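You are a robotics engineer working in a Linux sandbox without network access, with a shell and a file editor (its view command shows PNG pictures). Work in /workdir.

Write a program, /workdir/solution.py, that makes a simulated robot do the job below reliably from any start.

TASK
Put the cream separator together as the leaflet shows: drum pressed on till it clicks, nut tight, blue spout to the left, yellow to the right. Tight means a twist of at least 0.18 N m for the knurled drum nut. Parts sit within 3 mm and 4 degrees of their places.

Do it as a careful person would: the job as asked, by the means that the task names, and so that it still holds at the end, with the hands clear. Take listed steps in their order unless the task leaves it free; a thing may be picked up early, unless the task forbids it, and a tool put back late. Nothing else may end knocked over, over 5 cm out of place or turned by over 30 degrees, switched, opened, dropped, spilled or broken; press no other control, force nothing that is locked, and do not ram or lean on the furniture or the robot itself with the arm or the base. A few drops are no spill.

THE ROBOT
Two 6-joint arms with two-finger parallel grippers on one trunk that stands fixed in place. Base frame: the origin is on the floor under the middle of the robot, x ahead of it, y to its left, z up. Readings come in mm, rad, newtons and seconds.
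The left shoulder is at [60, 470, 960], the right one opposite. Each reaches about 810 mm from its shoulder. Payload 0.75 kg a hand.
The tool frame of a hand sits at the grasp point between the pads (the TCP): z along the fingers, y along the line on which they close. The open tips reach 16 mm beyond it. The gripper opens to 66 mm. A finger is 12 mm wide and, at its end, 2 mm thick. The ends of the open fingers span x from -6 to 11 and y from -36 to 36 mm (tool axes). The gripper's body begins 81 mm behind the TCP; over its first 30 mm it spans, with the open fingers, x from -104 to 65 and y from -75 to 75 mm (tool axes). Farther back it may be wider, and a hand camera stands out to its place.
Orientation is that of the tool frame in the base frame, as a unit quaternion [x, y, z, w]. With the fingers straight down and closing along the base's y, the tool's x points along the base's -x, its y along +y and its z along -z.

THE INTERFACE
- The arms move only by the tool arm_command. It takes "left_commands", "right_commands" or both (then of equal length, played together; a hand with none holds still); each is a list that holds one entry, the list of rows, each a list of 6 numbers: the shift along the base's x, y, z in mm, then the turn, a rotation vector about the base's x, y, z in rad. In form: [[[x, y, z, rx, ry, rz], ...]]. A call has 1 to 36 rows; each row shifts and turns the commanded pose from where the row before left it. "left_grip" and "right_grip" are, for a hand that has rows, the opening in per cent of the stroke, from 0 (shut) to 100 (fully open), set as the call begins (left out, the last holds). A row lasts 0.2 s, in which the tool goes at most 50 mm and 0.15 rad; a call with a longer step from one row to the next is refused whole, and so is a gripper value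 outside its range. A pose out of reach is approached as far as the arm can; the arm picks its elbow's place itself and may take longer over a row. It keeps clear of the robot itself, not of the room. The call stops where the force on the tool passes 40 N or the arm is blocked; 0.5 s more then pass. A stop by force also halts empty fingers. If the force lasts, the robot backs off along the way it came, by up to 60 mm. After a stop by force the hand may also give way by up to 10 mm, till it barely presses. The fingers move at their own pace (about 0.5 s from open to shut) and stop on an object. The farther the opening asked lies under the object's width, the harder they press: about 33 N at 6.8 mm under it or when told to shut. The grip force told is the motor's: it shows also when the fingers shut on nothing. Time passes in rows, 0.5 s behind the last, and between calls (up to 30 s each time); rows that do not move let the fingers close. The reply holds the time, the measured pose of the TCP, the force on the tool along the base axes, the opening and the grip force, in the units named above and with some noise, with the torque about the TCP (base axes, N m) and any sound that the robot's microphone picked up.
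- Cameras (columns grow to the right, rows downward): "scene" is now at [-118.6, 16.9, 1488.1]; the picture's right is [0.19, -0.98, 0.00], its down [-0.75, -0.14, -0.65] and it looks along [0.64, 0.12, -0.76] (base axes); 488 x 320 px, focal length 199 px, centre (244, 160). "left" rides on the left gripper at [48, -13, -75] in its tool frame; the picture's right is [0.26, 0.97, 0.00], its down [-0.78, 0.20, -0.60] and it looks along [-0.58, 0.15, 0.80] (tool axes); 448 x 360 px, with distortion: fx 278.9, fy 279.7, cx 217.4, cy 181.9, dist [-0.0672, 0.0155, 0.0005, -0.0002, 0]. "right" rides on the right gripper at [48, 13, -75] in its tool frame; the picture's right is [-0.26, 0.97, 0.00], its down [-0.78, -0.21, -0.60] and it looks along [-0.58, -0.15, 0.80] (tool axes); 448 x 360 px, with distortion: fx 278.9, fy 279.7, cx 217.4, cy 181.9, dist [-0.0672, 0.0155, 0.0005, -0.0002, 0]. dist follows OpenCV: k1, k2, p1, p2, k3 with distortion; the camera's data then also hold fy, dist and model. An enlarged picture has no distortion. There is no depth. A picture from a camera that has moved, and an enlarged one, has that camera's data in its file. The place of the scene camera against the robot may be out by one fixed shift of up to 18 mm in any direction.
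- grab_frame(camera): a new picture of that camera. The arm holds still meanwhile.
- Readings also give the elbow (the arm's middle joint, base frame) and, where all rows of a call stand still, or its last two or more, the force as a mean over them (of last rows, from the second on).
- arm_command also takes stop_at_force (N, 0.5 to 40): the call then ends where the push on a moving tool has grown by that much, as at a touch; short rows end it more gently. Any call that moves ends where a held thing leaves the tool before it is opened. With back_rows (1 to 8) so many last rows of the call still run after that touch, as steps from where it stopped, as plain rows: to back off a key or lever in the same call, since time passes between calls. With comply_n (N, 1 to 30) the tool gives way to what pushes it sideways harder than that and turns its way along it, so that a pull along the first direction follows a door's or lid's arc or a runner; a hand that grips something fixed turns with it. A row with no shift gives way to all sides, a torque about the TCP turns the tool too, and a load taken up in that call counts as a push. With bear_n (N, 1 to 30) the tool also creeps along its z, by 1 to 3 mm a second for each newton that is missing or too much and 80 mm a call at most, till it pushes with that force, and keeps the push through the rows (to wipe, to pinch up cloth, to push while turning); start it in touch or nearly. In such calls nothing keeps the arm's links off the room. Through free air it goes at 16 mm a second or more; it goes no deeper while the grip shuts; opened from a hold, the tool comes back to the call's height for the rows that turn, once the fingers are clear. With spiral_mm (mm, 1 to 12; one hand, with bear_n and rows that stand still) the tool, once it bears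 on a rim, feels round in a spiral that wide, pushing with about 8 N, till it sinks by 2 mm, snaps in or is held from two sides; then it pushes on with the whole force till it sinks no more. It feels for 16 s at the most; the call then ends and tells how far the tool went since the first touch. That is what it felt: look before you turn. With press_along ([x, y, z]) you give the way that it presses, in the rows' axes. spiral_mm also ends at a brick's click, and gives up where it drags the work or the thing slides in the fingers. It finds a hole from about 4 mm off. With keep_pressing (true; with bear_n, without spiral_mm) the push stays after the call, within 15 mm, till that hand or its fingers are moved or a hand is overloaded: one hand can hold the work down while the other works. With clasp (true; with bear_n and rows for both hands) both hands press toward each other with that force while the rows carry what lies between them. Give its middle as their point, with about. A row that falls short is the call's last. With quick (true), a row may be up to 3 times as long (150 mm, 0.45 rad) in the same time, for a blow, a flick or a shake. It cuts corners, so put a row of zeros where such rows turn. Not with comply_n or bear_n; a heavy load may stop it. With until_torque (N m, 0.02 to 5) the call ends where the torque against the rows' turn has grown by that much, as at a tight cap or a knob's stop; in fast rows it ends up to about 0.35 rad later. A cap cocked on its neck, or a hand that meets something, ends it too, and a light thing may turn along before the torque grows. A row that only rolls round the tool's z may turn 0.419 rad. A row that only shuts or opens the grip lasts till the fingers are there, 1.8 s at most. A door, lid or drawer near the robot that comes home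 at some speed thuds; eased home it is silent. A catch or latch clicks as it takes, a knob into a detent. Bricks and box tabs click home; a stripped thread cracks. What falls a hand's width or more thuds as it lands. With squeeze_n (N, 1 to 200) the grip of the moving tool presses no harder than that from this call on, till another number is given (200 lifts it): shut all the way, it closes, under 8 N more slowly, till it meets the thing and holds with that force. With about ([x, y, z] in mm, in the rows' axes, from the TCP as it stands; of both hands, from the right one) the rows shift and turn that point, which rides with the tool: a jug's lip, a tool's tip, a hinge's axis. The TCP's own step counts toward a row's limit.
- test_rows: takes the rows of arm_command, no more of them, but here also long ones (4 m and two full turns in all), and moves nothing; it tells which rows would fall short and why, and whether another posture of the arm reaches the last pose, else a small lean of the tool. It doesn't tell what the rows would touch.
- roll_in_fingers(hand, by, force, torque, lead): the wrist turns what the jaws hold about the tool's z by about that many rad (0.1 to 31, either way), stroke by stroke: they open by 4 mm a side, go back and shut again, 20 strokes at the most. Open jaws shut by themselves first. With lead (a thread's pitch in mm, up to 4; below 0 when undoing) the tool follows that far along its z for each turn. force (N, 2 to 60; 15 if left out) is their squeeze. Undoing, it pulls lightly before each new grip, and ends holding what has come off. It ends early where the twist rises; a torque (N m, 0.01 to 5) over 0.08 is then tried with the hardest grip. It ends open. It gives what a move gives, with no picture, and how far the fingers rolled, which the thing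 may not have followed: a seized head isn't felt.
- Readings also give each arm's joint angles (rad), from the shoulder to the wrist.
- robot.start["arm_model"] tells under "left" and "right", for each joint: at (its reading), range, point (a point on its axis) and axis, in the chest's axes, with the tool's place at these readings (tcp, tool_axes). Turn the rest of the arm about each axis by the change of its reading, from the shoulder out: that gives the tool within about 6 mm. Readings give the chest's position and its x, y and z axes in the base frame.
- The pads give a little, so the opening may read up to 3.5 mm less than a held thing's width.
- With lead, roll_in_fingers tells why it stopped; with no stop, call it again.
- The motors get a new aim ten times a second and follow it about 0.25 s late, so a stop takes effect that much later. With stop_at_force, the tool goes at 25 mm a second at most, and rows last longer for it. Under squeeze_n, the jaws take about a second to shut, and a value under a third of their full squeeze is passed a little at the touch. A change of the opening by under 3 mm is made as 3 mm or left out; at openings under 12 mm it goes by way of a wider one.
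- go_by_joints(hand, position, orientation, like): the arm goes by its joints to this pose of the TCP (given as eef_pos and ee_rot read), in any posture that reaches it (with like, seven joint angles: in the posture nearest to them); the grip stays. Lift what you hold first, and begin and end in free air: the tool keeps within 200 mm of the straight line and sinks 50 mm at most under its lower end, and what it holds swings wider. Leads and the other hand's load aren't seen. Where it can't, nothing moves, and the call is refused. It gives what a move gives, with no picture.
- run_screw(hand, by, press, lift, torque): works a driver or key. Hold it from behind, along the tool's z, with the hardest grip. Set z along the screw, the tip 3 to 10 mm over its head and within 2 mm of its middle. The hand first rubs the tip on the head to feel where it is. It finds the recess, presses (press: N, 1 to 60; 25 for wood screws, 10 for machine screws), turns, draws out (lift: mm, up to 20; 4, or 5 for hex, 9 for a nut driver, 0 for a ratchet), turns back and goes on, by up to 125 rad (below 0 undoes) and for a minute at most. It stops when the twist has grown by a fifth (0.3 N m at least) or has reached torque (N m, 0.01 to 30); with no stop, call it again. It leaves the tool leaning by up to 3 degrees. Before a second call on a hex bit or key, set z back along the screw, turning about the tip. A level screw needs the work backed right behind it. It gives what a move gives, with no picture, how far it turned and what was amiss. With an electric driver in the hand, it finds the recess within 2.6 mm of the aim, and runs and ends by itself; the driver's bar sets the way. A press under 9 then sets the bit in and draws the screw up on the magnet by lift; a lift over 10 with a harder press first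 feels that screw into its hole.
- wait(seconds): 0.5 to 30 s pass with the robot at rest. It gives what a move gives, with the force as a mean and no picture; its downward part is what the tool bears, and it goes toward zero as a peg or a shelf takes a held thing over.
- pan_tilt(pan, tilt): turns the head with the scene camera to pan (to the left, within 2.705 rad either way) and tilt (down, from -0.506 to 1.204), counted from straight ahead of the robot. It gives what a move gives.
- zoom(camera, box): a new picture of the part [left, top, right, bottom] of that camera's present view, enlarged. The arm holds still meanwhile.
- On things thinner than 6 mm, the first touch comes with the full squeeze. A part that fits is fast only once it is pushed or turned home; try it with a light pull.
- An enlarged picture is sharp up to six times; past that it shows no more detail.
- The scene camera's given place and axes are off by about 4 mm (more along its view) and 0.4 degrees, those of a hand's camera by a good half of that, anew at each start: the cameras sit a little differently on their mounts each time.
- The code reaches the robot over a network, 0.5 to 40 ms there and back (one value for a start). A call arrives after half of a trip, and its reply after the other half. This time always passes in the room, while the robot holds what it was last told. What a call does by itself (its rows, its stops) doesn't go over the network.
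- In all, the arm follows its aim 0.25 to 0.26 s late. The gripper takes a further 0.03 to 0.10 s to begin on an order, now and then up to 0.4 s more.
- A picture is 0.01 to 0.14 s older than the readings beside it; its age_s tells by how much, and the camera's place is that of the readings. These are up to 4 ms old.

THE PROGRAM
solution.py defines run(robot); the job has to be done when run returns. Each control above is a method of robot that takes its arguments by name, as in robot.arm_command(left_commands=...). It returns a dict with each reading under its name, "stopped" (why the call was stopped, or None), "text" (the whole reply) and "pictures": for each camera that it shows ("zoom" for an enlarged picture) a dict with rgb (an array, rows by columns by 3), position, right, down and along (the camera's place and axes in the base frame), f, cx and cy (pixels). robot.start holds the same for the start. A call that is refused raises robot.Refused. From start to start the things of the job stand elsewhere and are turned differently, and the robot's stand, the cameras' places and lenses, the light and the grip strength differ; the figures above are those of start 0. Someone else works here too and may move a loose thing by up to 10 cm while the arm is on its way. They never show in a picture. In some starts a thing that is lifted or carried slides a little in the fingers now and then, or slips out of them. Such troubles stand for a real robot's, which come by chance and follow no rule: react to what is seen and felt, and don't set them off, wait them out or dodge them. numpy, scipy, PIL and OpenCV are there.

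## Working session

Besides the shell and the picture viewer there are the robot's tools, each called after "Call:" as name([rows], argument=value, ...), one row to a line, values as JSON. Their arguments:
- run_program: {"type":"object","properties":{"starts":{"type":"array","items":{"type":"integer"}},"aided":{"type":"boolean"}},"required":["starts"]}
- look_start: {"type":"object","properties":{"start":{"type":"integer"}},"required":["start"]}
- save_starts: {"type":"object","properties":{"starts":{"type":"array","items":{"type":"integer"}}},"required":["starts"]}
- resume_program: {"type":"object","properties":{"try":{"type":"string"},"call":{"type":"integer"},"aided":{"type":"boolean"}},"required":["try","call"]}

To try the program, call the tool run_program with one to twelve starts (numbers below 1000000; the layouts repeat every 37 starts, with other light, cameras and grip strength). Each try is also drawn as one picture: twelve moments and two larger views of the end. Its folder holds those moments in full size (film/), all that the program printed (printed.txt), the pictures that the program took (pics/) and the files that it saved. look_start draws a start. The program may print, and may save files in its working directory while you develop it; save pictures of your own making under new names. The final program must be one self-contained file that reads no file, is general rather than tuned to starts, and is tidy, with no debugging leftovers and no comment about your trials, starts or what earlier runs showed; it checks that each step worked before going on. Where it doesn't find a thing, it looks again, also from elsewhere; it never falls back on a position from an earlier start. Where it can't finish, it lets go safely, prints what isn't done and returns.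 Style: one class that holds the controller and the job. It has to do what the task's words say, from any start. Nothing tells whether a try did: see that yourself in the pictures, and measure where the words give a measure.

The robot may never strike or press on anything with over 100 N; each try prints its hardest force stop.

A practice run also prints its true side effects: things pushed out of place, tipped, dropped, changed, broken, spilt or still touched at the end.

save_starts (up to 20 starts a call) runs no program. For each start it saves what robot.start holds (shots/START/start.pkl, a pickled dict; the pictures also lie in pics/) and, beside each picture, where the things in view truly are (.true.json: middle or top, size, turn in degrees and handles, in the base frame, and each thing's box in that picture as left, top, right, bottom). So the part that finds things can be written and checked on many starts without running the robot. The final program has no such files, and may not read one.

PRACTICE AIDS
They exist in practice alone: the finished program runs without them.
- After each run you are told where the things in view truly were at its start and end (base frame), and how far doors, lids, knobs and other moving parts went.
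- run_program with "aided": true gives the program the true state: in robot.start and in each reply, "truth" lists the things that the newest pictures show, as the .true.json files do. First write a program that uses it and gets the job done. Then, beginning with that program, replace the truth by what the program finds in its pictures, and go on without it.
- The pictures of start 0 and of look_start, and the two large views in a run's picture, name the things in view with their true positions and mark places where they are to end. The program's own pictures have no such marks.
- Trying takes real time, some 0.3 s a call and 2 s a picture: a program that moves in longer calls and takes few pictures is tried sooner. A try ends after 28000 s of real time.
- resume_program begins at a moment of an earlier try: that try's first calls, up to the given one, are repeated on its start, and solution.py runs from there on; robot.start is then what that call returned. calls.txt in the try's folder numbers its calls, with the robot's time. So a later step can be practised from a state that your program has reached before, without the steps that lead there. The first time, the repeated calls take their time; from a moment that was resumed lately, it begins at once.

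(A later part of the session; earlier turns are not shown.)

```bash
cd /workdir; cat src/a_head.py src/b_shapes.py src/d_consts.py src/e_state.py
```

```text
"""Puts the cream separator together, guided by the head camera and both hand cameras.

Lengths are in mm, angles in rad, poses are 4 x 4 matrices. One filter holds everything that is
uncertain (camera errors, arm errors, the poses of the parts) and is fed by matching the outlines
of the parts' shapes against the edges in the pictures.
"""
import functools
import itertools
from types import SimpleNamespace as Record

import cv2
import numpy as np
from numpy.linalg import inv, norm
from scipy.spatial import ConvexHull, cKDTree
from scipy.spatial.transform import Rotation

PI = np.pi
UP = np.array([0.0, 0.0, 1.0])


# ---------------------------------------------------------------- poses

def frame(shift=(0, 0, 0), turn=(0, 0, 0)):
    pose = np.eye(4)
    pose[:3, :3] = cv2.Rodrigues(np.array(turn, float))[0]
    pose[:3, 3] = shift
    return pose


def twist(step):
    return frame(step[:3], step[3:])


def untwist(pose):
    return np.r_[pose[:3, 3], Rotation.from_matrix(pose[:3, :3]).as_rotvec()]


def about(axis, angle):
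    """Turns about a coordinate axis, for one angle or an array of them."""
    i, j = (axis + 1) % 3, (axis + 2) % 3
    pose = np.zeros(np.shape(angle) + (4, 4))
    pose[..., axis, axis] = pose[..., 3, 3] = 1
    pose[..., i, i] = pose[..., j, j] = np.cos(angle)
    pose[..., j, i] = np.sin(angle)
    pose[..., i, j] = -np.sin(angle)
    return pose


def moved(pose, points):
    return points @ pose[:3, :3].T + pose[:3, 3]


def raised(pose, height):
    return frame(height * UP) @ pose


def unit(vectors):
    return vectors / (norm(vectors, axis=-1, keepdims=True) + 1e-12)


def lean(pose):
    return np.arccos(np.clip(pose[2, 2], -1, 1))


def yaw(pose):
    return np.arctan2(pose[1, 0], pose[0, 0])


def tool_pointing(heading, tilt):
    """The tool turned to a heading and tilted outward from straight down, closing level."""
    return about(2, heading) @ about(1, PI - tilt)


# ---------------------------------------------------------------- the arms

SHOULDERS = {"left": (60, 470, 960), "right": (60, -470, 960)}
OTHER = {"left": "right", "right": "left"}
SIDE = {"left": 1, "right": -1}
UPPER_ARM, FOREARM, WRIST_TO_TCP, ELBOW_BEND = 305.9, 300.0, 199.7, 0.1964
FLANGE = frame((WRIST_TO_TCP, 0, 0), (0, PI / 2, 0))
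JOINT_AXES = (2, 1, 1, 0, 1, 2)
JOINT_LOW = np.array([-2.0, -1.5, 0.42, -2.6, 0.2, -2.7])
JOINT_HIGH = np.array([2.0, 1.2, 2.8, 2.6, 2.1, 2.7])
JOINT_GIVE = np.array([2.8, 2.8, 2.8, 12, 10, 10]) / 1000      # rad per N m
JOINT_PLAY = np.array([4.3, 4, 7, 2.5, 2, 4.5]) / 1000         # rad that friction holds back
STROKE = 66.0
TRUNK_FRONT, TRUNK_TOP = 190.0, 850.0


def link_frames(q):
    """The frames of the six links in the shoulder's axes; the last is the tool's."""
    waist = about(2, q[0])
    upper = waist @ about(1, q[1] + ELBOW_BEND - PI / 2)
    fore = upper @ frame((UPPER_ARM, 0, 0), (0, q[2] - ELBOW_BEND, 0))
    roll = fore @ frame((FOREARM, 0, 0), (q[3], 0, 0))
    pitch = roll @ about(1, q[4])
    return [waist, upper, fore, roll, pitch, pitch @ about(0, q[5]) @ FLANGE]


def joint_angles(tool):
    """Joint angles for tool poses in the shoulder's axes; out of reach gives a straight elbow."""
    wrist = tool[..., :3, 3] - WRIST_TO_TCP * tool[..., :3, 2]
    span = norm(wrist, axis=-1)
    rise = np.arcsin(wrist[..., 2] / span)
    waist = np.arctan2(wrist[..., 1], wrist[..., 0])
    inner, outer = (np.arccos(np.clip((a * a + span ** 2 - b * b) / (2 * a * span), -1, 1))
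                    for a, b in ((UPPER_ARM, FOREARM), (FOREARM, UPPER_ARM)))
    rest = about(1, rise - outer) @ about(2, -waist) @ tool @ inv(FLANGE)
    return np.stack([waist, PI / 2 - ELBOW_BEND - rise - inner, inner + outer + ELBOW_BEND,
                     np.arctan2(rest[..., 1, 0], -rest[..., 2, 0]),
                     np.arccos(np.clip(rest[..., 0, 0], -1, 1)),
                     np.arctan2(rest[..., 0, 1], rest[..., 0, 2])], -1)


def joint_torques(links, point, force, first=6):
    """What a force (N) at a point does to the first so many joints, in N m."""
    axes = np.array([link[:3, k] for link, k in zip(links, JOINT_AXES)])
    arms = point - np.array([link[:3, 3] for link in links])
    return (np.cross(arms, force) * axes).sum(1) * (np.arange(6) < first) / 1000


def weight_torques(links):
    masses = ((0.8, 1, (153, 0, 0)), (0.9, 2, (180, 0, 0)), (0.7, 5, (-8, 0, -115)))
    return sum(joint_torques(links, moved(links[k], np.array(centre)), -9.81 * mass * UP, k + 1)
               for mass, k, centre in masses)


def bearing(hand, pose):
    """The heading from a hand's shoulder to a pose."""
    return np.arctan2(*(pose[:2, 3] - SHOULDERS[hand][:2])[::-1])


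def within_range(q, slack=0.0):
    return ((q > JOINT_LOW - slack) & (q < JOINT_HIGH + slack)).all(-1)


def strain(q):
    """How awkward postures are; infinite beyond the joints' ranges."""
    stretch = (q[..., 1] - 1.1) / 0.05, (0.95 - q[..., 2]) / 0.3, (0.56 - q[..., 2]) / 0.06, (0.6 - q[..., 4]) / 0.3
    cost = (np.maximum(0, stretch) ** 2).sum(0) + 0.5 * q[..., 3] ** 2 + 0.15 * q[..., 5] ** 2
    return np.where(within_range(q), cost, np.inf)


# ---------------------------------------------------------------- shapes

def thinned(points, step):
    """About one point for each cube of the given size, in shuffled order."""
    kept = np.unique(np.round(points / step).astype(int), axis=0, return_index=True)[1]
    return points[np.random.default_rng(0).permutation(kept)]


def lathe(profile, place=np.eye(4)):
    """A body of revolution from (radius, height, whether the crease there shows as an edge)."""
    profile = np.array(profile, float)
    corners, rings = profile[:, :2], []
    for a, b in zip(corners, corners[1:]):
        for r, z in np.linspace(a, b, int(norm(b - a) / 1.5) + 2):
            angles = np.linspace(0, 2 * PI, int(r * 4.2) + 2)
            rings.append(np.c_[r * np.cos(angles), r * np.sin(angles), np.full(len(angles), z)])
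    middle = (corners[:, 1].min() + corners[:, 1].max()) / 2
    return Record(profile=corners, creases=np.flatnonzero(profile[:, 2]), planes=None, place=place,
                  skin=moved(place, np.vstack(rings)), centre=middle * UP,
                  size=norm(corners - (0, middle), axis=1).max())


def block(*sections, step=1.5, rounding=0.0):
    """The convex body around rectangles, each (z, x from, x to, y from, y to)."""
    corners = np.array([(x, y, s[0]) for s in sections for x in s[1:3] for y in s[3:5]], float)
    hull, skin = ConvexHull(corners), []
    for triangle in corners[hull.simplices]:
        n = int(norm(triangle - triangle[[1, 2, 0]], axis=1).max() / step) + 1
        i, j = np.triu_indices(n + 1)
        skin.append(np.c_[i, j - i, n - j] / n @ triangle)
    centre = corners.mean(0)
    return Record(corners=corners, planes=np.unique(hull.equations.round(5), axis=0), place=np.eye(4),
                  skin=np.vstack([thinned(np.vstack(skin), step), corners]), centre=centre,
                  size=norm(corners - centre, axis=1).max(), rounding=rounding)


def box(x, y, z, step=1.5, rounding=0.0):
    return block((z[0], *x, *y), (z[1], *x, *y), step=step, rounding=rounding)


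def tube(length):
    return lathe([(0, 0, 0), (9.3, 0, 0), (9.3, length, 1), (0, length, 0)],
                 frame((0, -60.5, 18), (PI / 2 + 6.7 / length, 0, 0)))


def tray(hole, length):
    """A spout: a ring-shaped tray with a tube."""
    return [lathe([(hole, 6.5, 0), (54.5, 0, 0), (54.5, 6.3, 0), (60, 6.3, 1), (60, 32.1, 1), (57.1, 32.1, 1),
                   (57.1, 9.5, 0), (hole + 3.3, 9.5, 0), (hole + 3.3, 22.2, 1), (hole, 22.2, 1), (hole, 6.5, 1)]),
            tube(length)]


TABLE, BOARD_THICKNESS = 750.0, 8.0
BOARD_HALF = np.array([165.0, 400.0])
SHAPES = {
    "board": [box((-165, 165), (-400, 400), (-0.1, 0), 10)],
    "leaflet": [box((0, 2), (-211, 211), (0, 300), 3)],
    "holder": [lathe([(6.6, 0, 0), (18.5, 0, 1), (18.5, 20, 1), (6.6, 20, 1), (6.6, 0, 0)])],
    "motor": [lathe([(0, 0, 0), (72.6, 0, 0), (76.2, 8, 1), (76, 20.7, 0), (68.7, 70.8, 0), (65, 95, 0),
                     (60, 100.2, 1), (60, 118.1, 1), (57.3, 118.1, 1), (57.3, 100.2, 0), (11.6, 100.2, 0),
                     (11.6, 106.5, 1), (5, 106.5, 0), (5, 123, 0), (3.8, 124.5, 1), (0, 124.5, 0)])],
    "drum": [lathe([(0, 0, 0), (28.8, 0, 1), (28.8, 12, 1), (25, 12, 0), (11.2, 34, 1), (7, 34, 0),
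                    (7, 56, 1), (5.1, 56, 0), (5.1, 69, 1), (0, 69, 0)])],
    "cone": [lathe([(24, 0, 0), (25.9, 0, 1), (13.8, 20, 0), (10.7, 20, 0), (10.7, 34, 1), (7.5, 34, 1),
                    (7.5, 18, 0), (24, 0, 0)])],
    "cover": [lathe([(27, 0, 0), (29.1, 0, 1), (29.1, 7.6, 1), (17.6, 28.2, 1), (17.6, 43, 0), (16.6, 44.1, 1),
                     (7.5, 44.1, 1), (7.5, 28, 0), (27, 0, 0)])],
    "nut": [lathe([(6.3, 0, 0), (14.4, 0, 1), (14.4, 10.9, 0), (13.7, 12, 1), (6.3, 12, 1), (6.3, 0, 0)])],
    "blue spout": tray(31.7, 79.5),
    "yellow spout": tray(21.8, 64.8),
    "chamber": [lathe([(0, 0, 0), (54.5, 0, 0), (54.5, 6.5, 0), (60.1, 6.5, 1), (60.1, 42.3, 1), (57.2, 42.3, 1),
                       (57.2, 12, 0), (26.3, 12, 0), (26.3, 24, 1), (23.5, 24, 1), (23.5, 16, 0), (0, 16, 0)])],
    "float": [lathe([(0, 0, 0), (19.6, 0, 0), (21.6, 2, 1), (21.6, 16, 1), (19.6, 18.1, 1), (3.9, 18.1, 0),
                     (3.9, 22, 0), (3, 23.1, 1), (0, 23.1, 0)])],
    "bowl": [lathe([(0, 0, 0), (54.7, 0, 1), (54.7, 6.5, 0), (57.1, 6.5, 0), (91.8, 42.1, 1), (91.8, 84, 1),
                    (88.1, 84, 1), (88.1, 42.8, 1), (57, 10.2, 1), (11.8, 10.2, 0), (11.8, 26.3, 1), (7.8, 26.3, 1),
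                    (7.8, 8, 0), (0, 8, 0)])],
    "stopper": [lathe([(0, 0, 0), (5.7, 0, 1), (5.7, 18.5, 0), (10, 18.5, 1), (10, 22.3, 1), (4.7, 22.3, 0),
                       (4.7, 87, 0), (0, 87, 0)]), box((-22, 22), (-5.8, 5.8), (87, 104.2), rounding=2.5)],
}

SKINS = {name: np.vstack([body.skin for body in bodies]) for name, bodies in SHAPES.items()}
SPARSE = {name: thinned(skin, 5) for name, skin in SKINS.items()}
DENSE = {name: thinned(skin, 2.5) for name, skin in SKINS.items()}
ROUND = [name for name, bodies in SHAPES.items() if len(bodies) == 1 and bodies[0].planes is None]

# The hand in tool axes. A finger's pad lies at y = 0.
FINGER = block((16, -1, 8, 0, 2), (0, -6, 11, 0, 8), (-20, -15, 16, 0, 17), (-50, -35, 26, 0, 27),
               (-78, -30, 32, 0, 29), step=4)
FINGER_UNDERSIDE = np.array([10.0, 0, 5])
PAD = block((16, -1, 8, 0, 0.1), (0, -6, 11, 0, 0.1), (-5, -8, 12, 0, 0.1), step=1).skin
PALM = [block((-100, -20, 15, -76, 76), (-76, -20, 15, -76, 76), step=6),
        box((-38, 33), (-35, 35), (-100, -76), 6), box((-40, 18), (-28, 28), (-140, -100), 6),
        box((-112, -40), (-25, 25), (-140, -93), 6), box((-35, 35), (-35, 35), (-215, -140), 8)]
CAMERA_CASE = {"left": box((33, 65), (-24, -3), (-93, -73), 5), "right": box((33, 65), (3, 24), (-93, -73), 5)}
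CAMERA_MOUNT = {"left": ((48, -13, -75), (-0.58, 0.15, 0.8)), "right": ((48, 13, -75), (-0.58, -0.15, 0.8))}
ARM_LINK = box((-40, 320), (-40, 40), (-40, 40), 12)


def touches(hand, tool, opening, points):
    """Whether a hand comes too close to any of the points."""
    local = moved(inv(tool), points)
    beside = np.c_[local[:, 0], abs(local[:, 1]) - opening / 2, local[:, 2]]
    tests = [(FINGER, beside, 2.0)] + [(body, local, 5.0) for body in PALM + [CAMERA_CASE[hand]]]
    return any((body.planes[:, :3] @ spots.T + body.planes[:, 3:]).max(0).min() < margin
               for body, spots, margin in tests)


def outline(body, eye, step):
    """Points on a body's creases and silhouette seen from eye, with tangents and surface normals."""
    if body.planes is not None:
        parts = [np.zeros((0, 9))]
        for a, b in itertools.combinations(body.corners, 2):
            outward = np.sign((a + b) / 2 - body.centre) * (a == b)
            if np.count_nonzero(outward) == 2 and np.count_nonzero(outward * (eye - a) > 0) == 1:
                n = int(np.clip(norm(b - a) / step, 1, 120))
                across = unit(np.cross(b - a, eye - a))
                inset = body.rounding * (outward - across * np.sign(across @ outward))
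                points = a - inset + np.outer((np.arange(n) + 0.5) / n, b - a)
                normal = unit(outward) + inset / 0.4
                parts.append(np.c_[points, np.tile(np.r_[unit(b - a), normal], (n, 1))])
        return np.split(np.vstack(parts), 3, axis=1)
    corners = body.profile
    along = unit(np.diff(corners, axis=0))
    outward = along[:, ::-1] * (1, -1)
    at_corner = unit(np.r_[outward[:1], outward] + np.r_[outward, outward[-1:]])
    bearing, rows = np.arctan2(eye[1], eye[0]), [np.zeros((0, 8))]
    for i in body.creases:
        n = int(np.clip(2 * PI * corners[i, 0] / step, 8, 100))
        rows.append(np.c_[bearing + (np.arange(n) + 0.5) * 2 * PI / n,
                          np.tile([*corners[i], 0, 0, *at_corner[i], 1], (n, 1))])
    for a, b, direction, normal in zip(corners, corners[1:], along, outward):
        if b[1] - a[1] > 2:
            grazing = (a[0] + direction[0] / direction[1] * (eye[2] - a[1])) / (norm(eye[:2]) + 1e-6)
            if abs(grazing) < 0.98:
                n = int(np.clip(norm(b - a) / step, 1, 25))
                places = a + np.outer((np.arange(n) + 0.5) / n, b - a)
                rows += [np.c_[np.full(n, bearing + side * np.arccos(grazing)), places,
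                               np.tile([*direction, *normal, 0], (n, 1))] for side in (1, -1)]
    rows = np.vstack(rows)
    c, s = np.cos(rows[:, 0]), np.sin(rows[:, 0])
    points, tangents, normals = (np.c_[rows[:, k] * c, rows[:, k] * s, rows[:, k + 1]] for k in (1, 3, 5))
    return points, tangents + rows[:, 7:] * np.c_[-s, c, 0 * c], normals


def hides(body, points, eye, margin):
    """Which points a body hides from the eye; all in the body's axes."""
    rays = eye - points
    share = np.clip(((body.centre - points) * rays).sum(1) / (rays ** 2).sum(1), 0, 1)
    near = norm(points + share[:, None] * rays - body.centre, axis=1) < body.size + margin
    if not near.any():
        return near
    p, d = points[near], rays[near]
    if body.planes is not None:
        rate = d @ body.planes[:, :3].T + 1e-9
        t = (margin - p @ body.planes[:, :3].T - body.planes[:, 3]) / rate
        near[near] = np.where(rate < 0, t, 0).max(1).clip(0) < np.where(rate > 0, t, 1).min(1).clip(None, 1)
        return near
    (r0, z0), (dr, dz) = body.profile[:-1].T, np.diff(body.profile, axis=0).T
    dz = np.where(abs(dz) < 1e-3, 1e-3, dz)
    radius, growth = r0 + dr / dz * (p[:, 2:] - z0), dr / dz * d[:, 2:]
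    a = (d[:, :2] ** 2).sum(1)[:, None] - growth ** 2 + 1e-12
    b = (p[:, :2] * d[:, :2]).sum(1)[:, None] - radius * growth
    square = b * b - a * ((p[:, :2] ** 2).sum(1)[:, None] - radius ** 2)
    t = (np.multiply.outer((1, -1), np.sqrt(abs(square))) - b) / a
    part = (p[:, 2:] + t * d[:, 2:] - z0) / dz
    near[near] = ((square > 0) & (t > 0) & (t < 1) & (part >= 0) & (part <= 1)).any((0, 2))
    return near


# ---------------------------------------------------------------- the job

# The parts in the leaflet's order, each with the height of its foot over the motor's when it is on.
SEATS = {"drum": 106.5, "cone": 122.0, "cover": 118.0, "nut": 162.0, "blue spout": 112.0, "yellow spout": 138.0,
         "chamber": 164.0, "float": 180.0, "bowl": 200.0, "stopper": 208.5}
GUIDES = {"cone": "drum", "cover": "drum", "nut": "drum", "yellow spout": "blue spout", "chamber": "yellow spout",
          "float": "chamber", "bowl": "chamber", "stopper": "bowl"}     # what centres a part, if not the motor
HEADINGS = {"blue spout": PI, "yellow spout": 0.0, "stopper": PI / 2}
# How far over its seat a part first meets a close fit.
GATES = {"drum": 18, "cone": 24, "cover": 16, "nut": 3, "blue spout": 14, "yellow spout": 7, "chamber": 7,
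         "float": 4, "bowl": 6, "stopper": 18}
# Where round parts are held: distance of the place from the axis, its width, the opening for it,
# the height of the fingers' lowest point and of the place's top, and what speaks against it.
HOLDS = {"drum": [(0, 13.8, 34, 37, 55.7, 0)], "cone": [(0, 21.6, 40, 22.5, 34, 0)],
         "cover": [(0, 34.6, 53, 30.5, 43, 0)], "nut": [(0, 28.8, 46, 2.5, 11, 0)],
         "blue spout": [(58.5, 3, 22, 15, 32, 0)],
         "yellow spout": [(0, 50.2, 65, 13, 22.2, 0), (58.5, 3, 24, 15, 32, 0.5)],
         "chamber": [(58.6, 3, 26, 22, 42.3, 0)],
         "float": [(0, 43.2, 57, 9, 16, 0), (0, 8, 22, 20.2, 23.1, 6)], "bowl": [(90, 3.8, 30, 57, 83.5, 0)]}
TIGHT_FITS = {"drum": 2.5, "stopper": 15.0}     # parts that have to be pressed home, from how far over their seats
FLOAT_DROP = 4.0                        # how far the float may fall where the fingers can't follow it
THREAD, PITCH = 10.7, 1.75              # how far the nut is screwed down, in all and with each turn
TIGHT = 0.21                            # N m
LIGHT_GRIP, FIRM_GRIP = 8, 200          # limits for the squeeze, N
HOLD_DOWN = 22.0                        # N
RIM_PLACE = (-42, 0, 118.1)             # midway between where the open fingers lie on the motor's rim
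LABEL_WIDTH = 1.05                      # the angle that the label spans on the motor
SQUEEZES = {"cone": 4}                  # N, for parts that give in a hard grip
BY_SIZE = ("bowl", "yellow spout", "blue spout", "chamber", "drum", "cover", "cone", "float", "nut", "stopper")
SPOUTS = ("blue spout", "yellow spout")
WIDE = (*SPOUTS, "chamber", "bowl")
STACK = list(SEATS)[4:]                 # the parts that sit loosely on each other
LYING = [about(0, 1.63), about(0, 1.41) @ about(2, PI / 2)]      # the stopper, its handle flat or on end
TIPPED = {"drum": [1.96], "cone": [1.99], "cover": [1.88], "nut": [PI / 2], "float": [PI / 2]}
DIRECT = 11.0                           # the cost up to which a part goes to its seat in one move
FIT = (2.2, 2.0, 2.8, 2.5)              # what a seated part may be off: mm sideways and upward, lean and turn
OFF_AXIS = {"bowl": 1.4, "stopper": 3.0}        # the stopper has no play in the bowl, so that has to be well centred
TURNS = about(2, np.radians(np.arange(0, 360, 10)))
PARKED = {hand: np.array([0.25 * side, -0.55, 1.95, 0, 1.6, 0]) for hand, side in SIDE.items()}
# Ways out of a narrow place: how far up, and how far back toward the shoulder.
EXITS = ((0, 0), (25, 0), (50, 0), (50, 40), (90, 0), (90, 50), (90, 110), (140, 0), (140, 70), (140, 150), (200, 0),
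         (200, 100), (200, 200), (270, 120), (30, 100))
MAP_CORNER, MAP_CELL, MAP_SHAPE = np.array([0.0, -900.0]), 2.0, (520, 900)

SCENE_ERROR = (12, 12, 12, 0.008, 0.008, 0.008)
ARM_ERRORS = {"joints": (0.025, 0.025, 0.025, 0.06, 0.06, 0.06), "base": (15, 15, 12, 0.01, 0.01, 0.01),
              "mount": (2.5, 2.5, 2.5, 0.004, 0.004, 0.004), "slack": (0.6, 0.6, 0.6, 0.003, 0.003, 0.003)}
# Log colours against the board's: brightness, red over blue, green over both.
COLOURS = {"motor": (0.32, -0.42, -0.05), "drum": (-0.24, -0.46, -0.06), "cone": (-0.48, -0.55, 0.31),
           "cover": (-0.2, -0.4, -0.06), "nut": (-0.22, 0.41, 0.13), "blue spout": (-0.33, -1.11, -0.07),
           "yellow spout": (-0.24, 0.41, 0.24), "chamber": (0.23, -0.41, -0.04), "float": (0.44, -0.5, -0.07),
           "bowl": (-0.12, -0.55, -0.07), "stopper": (-0.7, -0.6, -0.07), "leaflet": (0.2, -0.5, -0.06)}
MATCHED, WELL_MATCHED = 0.4, 0.55       # share of an outline that lies on edges
# How far a part may have shifted and turned unseen: at rest, and in the hand (tool axes).
RESTING = (0.5, 0.5, 0.2, 0.004, 0.004, 0.004)
NUDGED = (6.0, 6.0, 2.0, 0.03, 0.03, 0.08)
RELEASED = (1.0, 1.0, 2.5, 0.02, 0.02, 0.0)
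GRIPPED = (2.0, 0.4, 2.0, 0.015, 0.04, 0.015)
HELD = (0.3, 0.1, 0.3, 0.003, 0.01, 0.003)
SLIPPED = (4.0, 0.5, 4.0, 0.04, 0.15, 0.04)
SLID = (12.0, 0.5, 12.0, 0.04, 0.3, 0.04)
DROPPED = (10.0, 10.0, 6.0, 0.15, 0.15, 0.1)
SCREWED = (0.1, 0.1, 0.6, 0.003, 0.003, 0.0)
CREPT = (0.3, 0.3, 0.0, 0.0, 0.0, 0.0)  # the motor, on the board
SHEAR = 0.5                             # a part of the stack, on the one under it


class Stuck(Exception):
    """The job can't go on."""


def round_grips(name):
    for radius, width, opening, floor, top, cost in HOLDS[name]:
        for tilt in np.radians(np.arange(0, 70 if radius else 115, 7.5)):
            pad = moved(tool_pointing(0, tilt), PAD)
            reach = pad[pad[:, 2] < pad[:, 2].min() + top - floor, 0]
            middle = (reach.min() + reach.max()) / 2 if radius else reach.mean()
            for side in {radius, -radius}:
                tools = TURNS @ frame((-middle, side, floor - pad[:, 2].min())) @ tool_pointing(0, tilt)
                yield Record(tools=tools, ready=tools, width=width, opening=opening, wall=radius, slewed=False,
                             cost=cost + 1.5 * tilt ** 2)


def stopper_grips():
    """Across the handle, along it, or by the stem. From a slewed hand the stopper turns into the grip."""
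    places = [((0, 0, 96), 12, 36 + 0.4 * abs(slew), 0, slew, abs(slew) / 5) for slew in range(-48, 49, 8)]
    places += [((-14, 0, 96), 12, 26 + 0.2 * abs(slew), 0, slew, 3 + abs(slew) / 5) for slew in range(-48, 49, 6)]
    places += [((0, 0, 96), 44, 64, 90 + turn, 0, 0.5 + abs(turn) / 6) for turn in (0, -14, 14, -25, 25)]
    places += [((0, 0, height), 9, 26, turn, 0, 3) for height in (70, 52, 34) for turn in range(0, 180, 15)]
    for (place, width, opening, turn, slew, cost), depth in itertools.product(places, (8, 3.5)):
        for tilt in np.radians(np.arange(0, 100, 5) if place[2] > 90 else np.arange(45, 136, 7.5)):
            tools, ready = (about(2, np.radians([turn, turn + 180])) @ frame(place) @ tool_pointing(heading, tilt)
                            @ frame((-3.5, 0, depth - 16)) for heading in (0, np.radians(slew)))
            yield Record(tools=tools, ready=ready, width=width, opening=opening, wall=0, slewed=slew != 0,
                         cost=cost + 0.5 * tilt ** 2 + (depth < 8))


def tube_grips(name):
    """Across the end of a spout's tube, to turn it where it sits."""
    body = SHAPES[name][1]
    end = moved(body.place, (body.profile[-1, 1] - 9) * UP)
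    for tilt, roll in itertools.product(np.radians(np.arange(20, 80, 10)), np.radians(np.arange(-45, 46, 15))):
        tools = frame(end, (0, roll, 0)) @ tool_pointing(PI / 2, tilt) @ TURNS[::18] @ frame((-3, 0, -4))
        yield Record(tools=tools, ready=tools, width=18.6, opening=38, wall=0, slewed=False,
                     cost=(tilt - 1) ** 2 + 3 * roll ** 2)


@functools.lru_cache(maxsize=None)
def grips_of(name, covered=False):
    """The kinds of grip on a part: tool poses in its axes at several turns, ready to shut and when shut."""
    if covered and name in SPOUTS:
        return list(tube_grips(name))
    return [kind for kind in (stopper_grips() if name == "stopper" else round_grips(name))
            if kind.wall or not touches("left", kind.tools[0], kind.width + 6, DENSE[name])]


def map_cells(points):
    cells = ((points[:, :2] - MAP_CORNER) / MAP_CELL).astype(int).clip(0, np.subtract(MAP_SHAPE, 1))
    return cells[:, 0], cells[:, 1]


class Assembler:
    """The controller and the job."""

    def __init__(self, robot):
        self.robot = robot
        self.random = np.random.default_rng(0)
        keys = ["scene", *itertools.product(SIDE, ARM_ERRORS), *SHAPES]
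        self.slot = {key: slice(6 * i, 6 * i + 6) for i, key in enumerate(keys)}
        self.state = np.zeros(6 * len(keys))
        self.cov = np.diag(np.r_[SCENE_ERROR, np.tile(np.ravel(list(ARM_ERRORS.values())), 2),
                                 np.zeros(6 * len(SHAPES))] ** 2)
        self.anchor = {}        # part -> (frame that its error counts in, its pose in that frame)
        self.held = {}          # part -> hand
        self.seated = []        # parts that ride with the motor
        self.facing = 0.0       # how far the separator's left and right are turned from the robot's
        self.handled = set()    # parts that may have fallen over
        self.move = None        # the move during which a hand grips something
        self.clicks = 0
        self.read(robot.start)
        self.looked_from = dict(self.q)
        self.plain = {}         # camera -> (a plain picture, the camera's place on what carries it)
        for hand in SIDE:
            pic = picture(hand, robot.start["pictures"][hand])
            self.plain[hand] = pic, inv(self.reading[hand]) @ pic.given
        self.aim = {hand: self.command_for(hand, self.q[hand]) for hand in SIDE}
        self.trim = {hand: np.zeros(6) for hand in SIDE}
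        self.opening = {hand: self.now[hand + "_gripper_width"] for hand in SIDE}

    # ------------------------------------------------------------ what is believed

    def read(self, reply):
        self.now = reply
        self.clicks += any(sound in str(reply.get("heard")) for sound in ("snap", "click"))
        self.reading = {hand: frame(reply[hand + "_eef_pos"],
                                    Rotation.from_quat(reply[hand + "_ee_rot"]).as_rotvec()) for hand in SIDE}
        self.q = {hand: joint_angles(inv(frame(SHOULDERS[hand])) @ self.reading[hand]) for hand in SIDE}

    def error(self, key, state=None):
        return (self.state if state is None else state)[self.slot[key]]

    def links(self, hand, q=None, state=None):
        """The true poses of an arm's links at the given joint readings."""
        base = frame(SHOULDERS[hand]) @ twist(self.error((hand, "base"), state))
        links = [base @ link for link in link_frames(
            (self.q[hand] if q is None else q) + self.error((hand, "joints"), state))]
        return links[:5] + [links[5] @ twist(self.error((hand, "slack"), state))]

    def tool(self, hand, state=None):
        return self.links(hand, state=state)[5]

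    def solve(self, hand, tools):
        """The joint readings at which the tool truly has the given poses."""
        base = frame(SHOULDERS[hand]) @ twist(self.error((hand, "base")))
        q = joint_angles(inv(base) @ tools @ inv(twist(self.error((hand, "slack")))))
        q[..., 2] = np.where(q[..., 2] < ELBOW_BEND + 0.1, 0, q[..., 2])
        return q - self.error((hand, "joints"))

    def camera(self, pic, state=None):
        if pic.camera == "scene":
            return pic.given @ twist(self.error("scene", state))
        return (self.tool(pic.camera, state) @ inv(self.reading[pic.camera]) @ pic.given
                @ twist(self.error((pic.camera, "mount"), state)))

    def pose(self, name, state=None):
        pivot, rest = self.anchor[name]
        carrier = (self.tool(self.held[name], state) if name in self.held
                   else self.pose("motor", state) if name in self.seated else np.eye(4))
        return carrier @ pivot @ twist(self.error(name, state)) @ rest

    def assume(self, name, pose, spread, hand=None):
        """Begins a new belief about a part: resting, or riding with a hand (spread in tool axes)."""
        self.forget(name)
        if hand:
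            self.held[name] = hand
            self.anchor[name] = np.eye(4), inv(self.tool(hand)) @ pose
        else:
            pivot = frame(moved(pose, SHAPES[name][0].centre))
            self.anchor[name] = pivot, inv(pivot) @ pose
        self.cov[self.slot[name], self.slot[name]] = np.diag(np.square(spread))

    def count_as_seated(self, name, pose=None):
        self.assume(name, inv(self.pose("motor")) @ (self.pose(name) if pose is None else pose), RESTING)
        self.seated.append(name)

    def covered(self, name):
        """Whether another part has been set on this one."""
        return any(GUIDES.get(other) == name for other in self.seated)

    def forget(self, name):
        self.seated = [other for other in self.seated if other != name]
        self.held.pop(name, None)
        self.anchor.pop(name, None)
        self.state[self.slot[name]] = self.cov[self.slot[name]] = self.cov[:, self.slot[name]] = 0

    def arm_bodies(self, hand, q=None, width=None):
        """The bodies of an arm with their poses, the two fingers first."""
        links = self.links(hand, q)
        half = (self.now[hand + "_gripper_width"] if width is None else width) / 2
        fingers = [(FINGER, links[5] @ np.diag([1, side, 1, 1]) @ frame((0, half, 0))) for side in (1, -1)]
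        return (fingers + [(body, links[5]) for body in PALM + [CAMERA_CASE[hand]]]
                + [(ARM_LINK, links[1]), (ARM_LINK, links[2])])

    def obstacles(self, pic, state=None):
        """Everything that may hide something from a picture's camera."""
        found = [entry for name in self.anchor if name != "board"
                 for entry in as_obstacles(SHAPES[name], self.pose(name, state))]
        for hand in SIDE:
            shift = np.eye(4) if state is None else self.tool(hand, state) @ inv(self.tool(hand))
            bodies = self.arm_bodies(hand)[:2 if hand == pic.camera else None]
            found += [(body, inv(shift @ pose), 2.5 if body is FINGER else 5.0) for body, pose in bodies]
        return found
```

```bash
cd /workdir; cat src/c_pictures.py src/f_fit.py src/g_find.py
```

```text
# ---------------------------------------------------------------- pictures

def picture(camera, shot):
    """A camera's picture with its lens data and a field that holds the direction of its edges."""
    given = frame(shot["position"], Rotation.from_matrix(
        np.c_[shot["right"], shot["down"], shot["along"]]).as_rotvec())
    rgb = np.ascontiguousarray(shot["rgb"][..., :3])
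    tones = np.sqrt(rgb.astype(np.float32) / 255 + 0.02)
    tones = cv2.GaussianBlur(2 * tones - tones.mean(2, keepdims=True), (0, 0), 0.8)
    smooth = cv2.GaussianBlur(tones, (0, 0), 0.6)
    slope = (cv2.Sobel(smooth, -1, 1, 0) + 1j * cv2.Sobel(smooth, -1, 0, 1)) / 8
    field = (slope ** 2).sum(2)
    power, across = abs(field), np.angle(field) / 2
    rows, columns = np.indices(power.shape, np.float32)
    noise = np.sqrt(np.median(power[power > 0])) if power.any() else 1.0
    for side in (1, -1):
        field *= power >= cv2.remap(power, columns + side * np.cos(across), rows + side * np.sin(across),
                                    cv2.INTER_LINEAR)
    return Record(camera=camera, given=given, rgb=rgb, tones=tones, noise=noise, blurred={},
                  field=(field / (power + (4 * noise) ** 2)).astype(np.complex64),
                  size=np.array(power.shape[::-1]), bend=shot.get("dist", (0, 0))[:2],
                  focal=np.array([shot["f"], shot.get("fy", shot["f"])]),
                  centre=np.array([shot["cx"], shot["cy"]]) - 0.5)


def project(pic, points):
    flat = points[..., :2] / np.maximum(points[..., 2:], 1)
    square = np.minimum((flat ** 2).sum(-1, keepdims=True), 2)
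    return flat * (1 + pic.bend[0] * square + pic.bend[1] * square ** 2) * pic.focal + pic.centre


def in_picture(pic, points):
    pixels = project(pic, points)
    return (points[:, 2] > 25) & ((pixels > 3) & (pixels < pic.size - 4)).all(1)


def trace(pic, camera, points, tangents):
    """Pixels of outline points, the outline's normals there, and the pixels' rate per mm of shift."""
    local = moved(inv(camera), points)
    pixels = project(pic, local)
    rates = np.stack([project(pic, local + 0.01 * axis) - pixels for axis in camera[:3, :3]], -1) / 0.01
    along = unit((rates @ tangents[..., None])[..., 0])
    return pixels, along[:, ::-1] * (1, -1), rates


def agreement(pic, pixels, normals, blur):
    """How well edges run along outlines, summed over their points; pixels is points x 2 x trials."""
    if blur not in pic.blurred:
        pairs = pic.field.view(np.float32).reshape(pic.field.shape + (2,))
        field = (cv2.GaussianBlur(pairs, (0, 0), blur) * np.float32(2.5 * blur)).view(np.complex64)[..., 0]
        field[[0, -1]] = field[:, [0, -1]] = 0
        pic.blurred[blur] = (field / np.maximum(abs(field), 1)).ravel()
    columns, rows = ((pixels[:, k] + 0.5).astype(np.int32).clip(0, pic.size[k] - 1) for k in (0, 1))
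    wanted = ((normals[:, 0] - 1j * normals[:, 1]) ** 2).astype(np.complex64)
    return (wanted @ pic.blurred[blur][rows * pic.size[0] + columns]).real


def nearest_edges(pic, pixels, normals, reach):
    """The distance along each normal to the likeliest edge, and how clear that edge is."""
    offsets = np.arange(-int(reach) - 2, int(reach) + 2.01, 0.5)
    line = pixels[:, None] + offsets[:, None] * normals[:, None]
    aside = 1.5 * normals[:, None, ::-1] * (1, -1)
    before, middle, after = (cv2.remap(pic.tones, (line + k * aside).astype(np.float32), None, cv2.INTER_LINEAR,
                                       borderMode=cv2.BORDER_REPLICATE) for k in (-1, 0, 1))
    profile = (before + middle + after) / 3
    slope = norm(profile[:, 2:] - profile[:, :-2], axis=2)
    left, peak, right, offsets = slope[:, :-2], slope[:, 1:-1], slope[:, 2:], offsets[2:-2]
    crosswise = norm(after - before, axis=2)[:, 2:-2] / 3
    clear = peak / (peak + 4 * pic.noise) * (
        (peak >= left) & (peak > right) & (peak > 2.5 * pic.noise) & (peak > 2 * crosswise))
    best = np.arange(len(pixels)), (clear * np.exp(-(offsets / reach) ** 2)).argmax(1)
    shift = 0.25 * (left[best] - right[best]) / (left[best] - 2 * peak[best] + right[best] - 1e-9)
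    return offsets[best[1]] + shift.clip(-0.25, 0.25), clear[best]


def unhidden(points, eye, obstacles):
    seen = np.ones(len(points), bool)
    for body, to_body, margin in obstacles:
        if seen.any():
            seen[seen] = ~hides(body, moved(to_body, points[seen]), moved(to_body, eye), margin)
    return seen


def as_obstacles(bodies, pose):
    return [(body, inv(pose @ body.place), 0.0) for body in bodies]


def visible_outline(pic, camera, bodies, pose, obstacles, spacing=5):
    """The outline points of a part that a camera sees, and their tangents, in the part's axes."""
    eye, found = moved(inv(pose), camera[:3, 3]), []
    for body in bodies:
        step = spacing * norm(eye - moved(body.place, body.centre)) / pic.focal[0]
        points, tangents, normals = outline(body, moved(inv(body.place), eye), step)
        found.append(np.c_[moved(body.place, points), tangents @ body.place[:3, :3].T,
                           moved(body.place, points + 0.4 * normals)])
    found = np.vstack(found)
    found = found[in_picture(pic, moved(inv(camera) @ pose, found[:, :3]))]
    found = found[unhidden(moved(pose, found[:, 6:]), camera[:3, 3], obstacles)]
    return found[:, :3], found[:, 3:6]


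    # ------------------------------------------------------------ fitting shapes to pictures

    def sensitivity(self, pose_of, keys, state):
        """How a pose shifts and turns in the room with each entry of the state."""
        rates, back = np.zeros((6, len(state))), inv(pose_of(state))
        for key in keys:
            for i in range(self.slot[key].start, self.slot[key].stop):
                change = pose_of(state + 1e-6 * (np.arange(len(state)) == i)) @ back - np.eye(4)
                rates[:, i] = change[(0, 1, 2, 2, 0, 1), (3, 3, 3, 1, 2, 0)] / 1e-6
        return rates

    def views(self, pics, names, state):
        """One record for each body in each picture: its visible outline and what moves it there."""
        def arm(hand):
            return [(hand, kind) for kind in ARM_ERRORS] if hand in SIDE else []

        found, part_rates = [], {}
        for pic in pics:
            camera, obstacles = self.camera(pic, state), self.obstacles(pic, state)
            camera_rates = self.sensitivity(lambda s: self.camera(pic, s), arm(pic.camera) or ["scene"], state)
            for name, body in ((name, body) for name in names for body in SHAPES[name]):
                pose = self.pose(name, state)
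                points, tangents = visible_outline(pic, camera, [body], pose, obstacles)
                if len(points) < 8:
                    continue
                if name not in part_rates:
                    keys = [name] + arm(self.held.get(name)) + ["motor"] * (name in self.seated)
                    part_rates[name] = self.sensitivity(lambda s: self.pose(name, s), keys, state)
                scale = pic.focal[0] / np.median(norm(moved(pose, points) - camera[:3, 3], axis=1))
                found.append(Record(pic=pic, name=name, body=body, points=points, tangents=tangents, scale=scale,
                                    rates=part_rates[name] - camera_rates, quality=0.0))
        return found

    def traced(self, view, state):
        """A view's pixels and normals, and the pixels' rates with the part's shift and turn."""
        pose = self.pose(view.name, state)
        points = moved(pose, view.points)
        pixels, normals, rates = trace(view.pic, self.camera(view.pic, state), points,
                                       view.tangents @ pose[:3, :3].T)
        return pixels, normals, np.concatenate([rates, np.cross(points[:, None], rates)], -1)

    def search(self, views, state):
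        """Samples the state within its uncertainty for the one whose outlines lie best on edges."""
        values, vectors = np.linalg.eigh(self.cov)
        root = vectors * np.sqrt(values.clip(0))
        every, parts = 1 + sum(len(view.points) for view in views) // 300, []
        for view in views:
            pixels, normals, rates = (array[::every] for array in self.traced(view, state))
            parts.append((view.pic, pixels, normals, rates @ (view.rates @ root)))
        across = np.vstack([(normals[..., None] * rates).sum(1) for _, _, normals, rates in parts])
        _, sway, ways = np.linalg.svd(across / np.sqrt(len(across)), full_matrices=False)
        if sway[0] < 1.5:
            return state
        ways, sway = ways[sway > 0.4][:10], sway[sway > 0.4][:10]
        blur = 2 ** int(np.clip(np.log2(sway[0] / 2.5), 1, 3))
        trials = self.random.normal(size=(int(np.clip(300 * np.prod(np.maximum(sway / blur, 1)), 600, 12000)),
                                          len(sway))) * 1.2
        while True:
            trials = trials.astype(np.float32)
            score = sum(agreement(pic, (rates @ ways.T).astype(np.float32) @ trials.T
                                  + pixels[..., None].astype(np.float32), normals, max(blur, 1.2))
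                        for pic, pixels, normals, rates in parts) / len(across) - 0.004 * (trials ** 2).sum(1)
            best = trials[np.argsort(-score)[:25]]
            if blur < 1:
                return state + root @ ways.T @ best[0]
            spread = np.minimum(0.6 * blur / sway, 0.6)
            trials = np.vstack([best] + [best + spread * self.random.normal(size=best.shape) for _ in range(30)])
            blur /= 1.7

    def refine(self, views, state):
        """Pulls the outlines on to the nearest edges; gives the new state and what was learnt."""
        size = len(state)
        for reach in (3.5, 2.5, 2.0):
            rows = []
            for view in views:
                pixels, normals, rates = self.traced(view, state)
                coarse = max(1.0, 0.4 * view.scale)
                gaps, clear = nearest_edges(view.pic, pixels, normals, reach * coarse)
                rows.append((view, (normals[..., None] * rates).sum(1), gaps, clear, coarse))
            start = state
            for _ in range(3):
                information, pull = np.zeros((size, size)), np.zeros(size)
                for view, rates, gaps, clear, coarse in rows:
                    rest = (gaps - rates @ (view.rates @ (state - start))) / coarse
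                    view.quality = np.mean((clear > 0) * np.exp(-rest ** 2))
                    weights = (clear / (1 + (rest / (0.3 * reach)) ** 2) ** 2 * min(1, 30 / len(gaps))
                               / (0.3 ** 2 + (0.2 * view.scale) ** 2))
                    own = rates.T @ (rates * weights[:, None])
                    information += view.rates.T @ own @ view.rates
                    pull += view.rates.T @ (rates.T @ (weights * gaps) + own @ (view.rates @ (start - self.state)))
                state = self.state + np.linalg.solve(np.eye(size) + self.cov @ information, self.cov @ pull)
        return state, information

    def fit(self, pics, names):
        """Updates the belief from the parts that match their pictures; gives all the views."""
        views = self.views(pics, names, self.state)
        if not views:
            return views
        state = self.search(views, self.state)
        if state is not self.state:
            views = self.views(pics, names, state)
        state, information = self.refine(views, state)
        good = [view for view in views if view.quality > MATCHED]
        if good:
            if len(good) < len(views):
                state, information = self.refine(good, state)
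            cov = np.linalg.solve(np.eye(len(state)) + self.cov @ information, self.cov)
            self.state, self.cov = state, (cov + cov.T) / 2
        return views

    # ------------------------------------------------------------ finding things

    def ground(self, points, doubt=0.0):
        """The height of the board or the table under the points; within a doubt of the edge, the table's."""
        if "board" not in self.anchor:
            return np.full(points.shape[:-1], TABLE + BOARD_THICKNESS)
        on_board = (abs(points[..., :2] - self.pose("board")[:2, 3]) < BOARD_HALF - doubt).all(-1)
        return TABLE + BOARD_THICKNESS * on_board

    def resting(self, name, spot, attitude):
        """The pose of a part with its middle over a spot, lowered on to the ground."""
        pose = frame((*(spot[:2] - moved(attitude, SHAPES[name][0].centre)[:2]), 0)) @ attitude
        points = moved(pose, SPARSE[name])
        return raised(pose, self.ground(spot) - moved(pose, SKINS[name])[:, 2].min()
                      if np.ptp(self.ground(points)) == 0 else (self.ground(points) - points[:, 2]).max())

    def colour(self, pic, name, state):
        camera = self.camera(pic, state)
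        points = moved(self.pose(name, state), DENSE[name][:600])
        points = points + unit(camera[:3, 3] - points)
        points = points[in_picture(pic, moved(inv(camera), points))]
        points = points[unhidden(points, camera[:3, 3], self.obstacles(pic, state))]
        if len(points) < 5:
            return None
        columns, rows = project(pic, moved(inv(camera), points)).round().astype(int).T
        red, green, blue = np.log(pic.rgb[rows, columns].mean(0) + 1)
        return np.array([(red + green + blue) / 3, red - blue, green - (red + blue) / 2])

    def colour_match(self, pic, name, state):
        colour, board = (self.colour(pic, key, state) if key in self.anchor else None for key in (name, "board"))
        if colour is None or board is None:
            return 1.0
        return 1 / (1 + norm((colour - board - COLOURS[name]) / (0.7, 0.45, 0.18)) ** 4)

    def unexplained(self, pic):
        """The picture without the edges of the things that are known already."""
        to_camera, covered = inv(self.camera(pic)), np.zeros(pic.field.shape, np.uint8)
        bodies = [(body, self.pose(name)) for name in self.anchor if name != "board" for body in SHAPES[name]]
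        for hand in SIDE:
            bodies += self.arm_bodies(hand)[:2 if hand == pic.camera else None]
        for body, pose in bodies:
            points = moved(to_camera @ pose, body.skin[::len(body.skin) // 1500 + 1])
            points = points[(points[:, 2] > 25) & (abs(points[:, :2]).max(1) < 1.3 * points[:, 2])]
            if len(points):
                cv2.fillConvexPoly(covered, cv2.convexHull(project(pic, points).round().astype(np.int32)), 1)
        field = pic.field * (cv2.dilate(covered, np.ones((5, 5))) == 0)
        return Record(**{**vars(pic), "field": field, "blurred": {}})

    def proposals(self, pic, name, attitudes, low, high):
        """The likeliest resting poses of a part within a rectangle, best first."""
        pic, camera, found = self.unexplained(pic), self.camera(pic), []
        bodies = SHAPES[name][:1] if name in SPOUTS else SHAPES[name]
        counts = np.ceil((high - low) / 160).astype(int)
        cell = (high - low) / counts
        offsets = np.stack(np.meshgrid(*(np.arange(-c / 2, c / 2, 4) for c in cell), [0]), -1).reshape(-1, 3)
        for index, attitude in itertools.product(np.ndindex(*counts), attitudes):
            spot = np.r_[low + (np.array(index) + 0.5) * cell, 0]
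            pose = frame(spot - moved(attitude, bodies[0].centre)) @ attitude
            pose = raised(pose, self.ground(spot) - moved(pose, SPARSE[name])[:, 2].min())
            points, tangents = visible_outline(pic, camera, bodies, pose, as_obstacles(bodies, pose), 7)
            if len(points) < 8:
                continue
            points = moved(pose, points)
            normals = trace(pic, camera, points, tangents @ pose[:3, :3].T)[1]
            shifts = offsets + np.outer(self.ground(spot + offsets) - self.ground(spot), UP)
            local = (moved(inv(camera), points).astype(np.float32)[:, None]
                     + (shifts @ camera[:3, :3]).astype(np.float32))
            scores = agreement(pic, project(pic, local).transpose(0, 2, 1), normals, 2.5) / (len(points) + 10)
            for _ in range(2):
                best = scores.argmax()
                found.append((scores[best], spot + offsets[best], attitude))
                scores[norm(offsets - offsets[best], axis=1) < 25] = -1
        chosen = []
        for _, spot, attitude in sorted(found, key=lambda entry: -entry[0]):
            if len(chosen) < 10 and all(norm(spot - other) > 15 or abs(attitude - turned).max() > 0.5
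                                        for other, turned in chosen):
                chosen.append((spot, attitude))
        return chosen

    def spout_turn(self, pics, name, pose):
        """The turn of a spout about its axis that lays its tube where the pictures show one."""
        def score(turn):
            trial, total, count = pose @ turn, 0.0, 10
            for pic, camera in zip(pics, cameras):
                points, tangents = visible_outline(pic, camera, SHAPES[name][1:], trial,
                                                   as_obstacles(SHAPES[name], trial), 3)
                pixels, normals, _ = trace(pic, camera, moved(trial, points), tangents @ trial[:3, :3].T)
                total, count = total + agreement(pic, pixels[..., None], normals, 2.5)[0], count + len(points)
            return total / count

        cameras = [self.camera(pic) for pic in pics]
        return max(about(2, np.radians(np.arange(0, 360, 2))), key=score)

    def guesses(self, pic, name, spot, attitude):
        """Poses near a proposal with their spreads: on the board, on the table, and across the board's edge."""
        pose = self.resting(name, spot, attitude)
        spin = 0.0 if name in ROUND and abs(attitude[2, 2]) > 0.99 else 0.1
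        if name in SPOUTS:
            pose = pose @ self.spout_turn([pic], name, pose)
        if abs(attitude[2, 2]) < 0.99 and name in SEATS:
            return [(pose, (5, 5, 4, 0.15, 0.15, 0.1))]
        level = raised(pose, self.ground(spot) - moved(pose, SKINS[name])[:, 2].min())
        flat = (5, 5, 0.3, 0.003, 0.003, spin)
        if name not in SEATS:
            return [(level, flat)]
        heights = moved(attitude, SKINS[name])[:, 2]
        foot = norm(SKINS[name][heights < heights.min() + 1, :2], axis=1).max()
        ray, found = moved(level, SHAPES[name][0].centre) - self.camera(pic)[:3, 3], []
        for floor in (TABLE, TABLE + BOARD_THICKNESS):
            shift = ray / ray[2] * (floor - self.ground(spot))
            away = (spot + shift - self.pose("board")[:3, 3])[:2]
            beyond = abs(away) - BOARD_HALF
            if beyond.max() > foot - 3 if floor == TABLE else beyond.max() < 3:
                found.append((frame(shift) @ level, flat))
        if -10 < beyond.max() < foot + 10 and foot > BOARD_THICKNESS:
            outward = np.r_[np.sign(away) * (beyond == beyond.max()), 0]
            slope = np.arctan(BOARD_THICKNESS / (foot + max(beyond.max(), 0)))
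            tipped = frame(turn=slope * np.cross(UP, outward)) @ frame(turn=untwist(pose)[3:])
            found.append((self.resting(name, spot, tipped), (5, 5, 2, 0.08, 0.08, spin)))
        return found

    def find(self, name, pics, ways, low, high):
        """Searches a rectangle for a part in groups of attitudes; the first picture proposes, all judge."""
        self.forget(name)
        best, most = None, 0.0
        for spot, attitude in [entry for way in ways for entry in self.proposals(pics[0], name, way, low, high)]:
            for pose, spread in self.guesses(pics[0], name, spot, attitude):
                self.assume(name, pose, spread)
                views = self.views(pics, [name], self.state)
                if views:
                    state = self.search(views, self.state)
                    views = self.views(pics, [name], state)
                if views:
                    state, _ = self.refine(views, state)
                    count = sum(len(view.points) for view in views)
                    quality = (sum(view.quality * len(view.points) for view in views) / count
                               * self.colour_match(pics[0], name, state))
                    evidence, points = (quality - 0.35) * np.sqrt(count), moved(self.pose(name, state), DENSE[name])
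                    sunk = (self.ground(points, 2.5) - points[:, 2]).max() > 6.5
                    if quality > 0.45 and evidence > max(most, 1.0) and not sunk:
                        best, most = (self.pose(name, state), spread), evidence
                self.forget(name)
        if best:
            self.assume(name, best[0], np.array(best[1]) * 0.6)
            self.fit(pics, [name])
        return most
```

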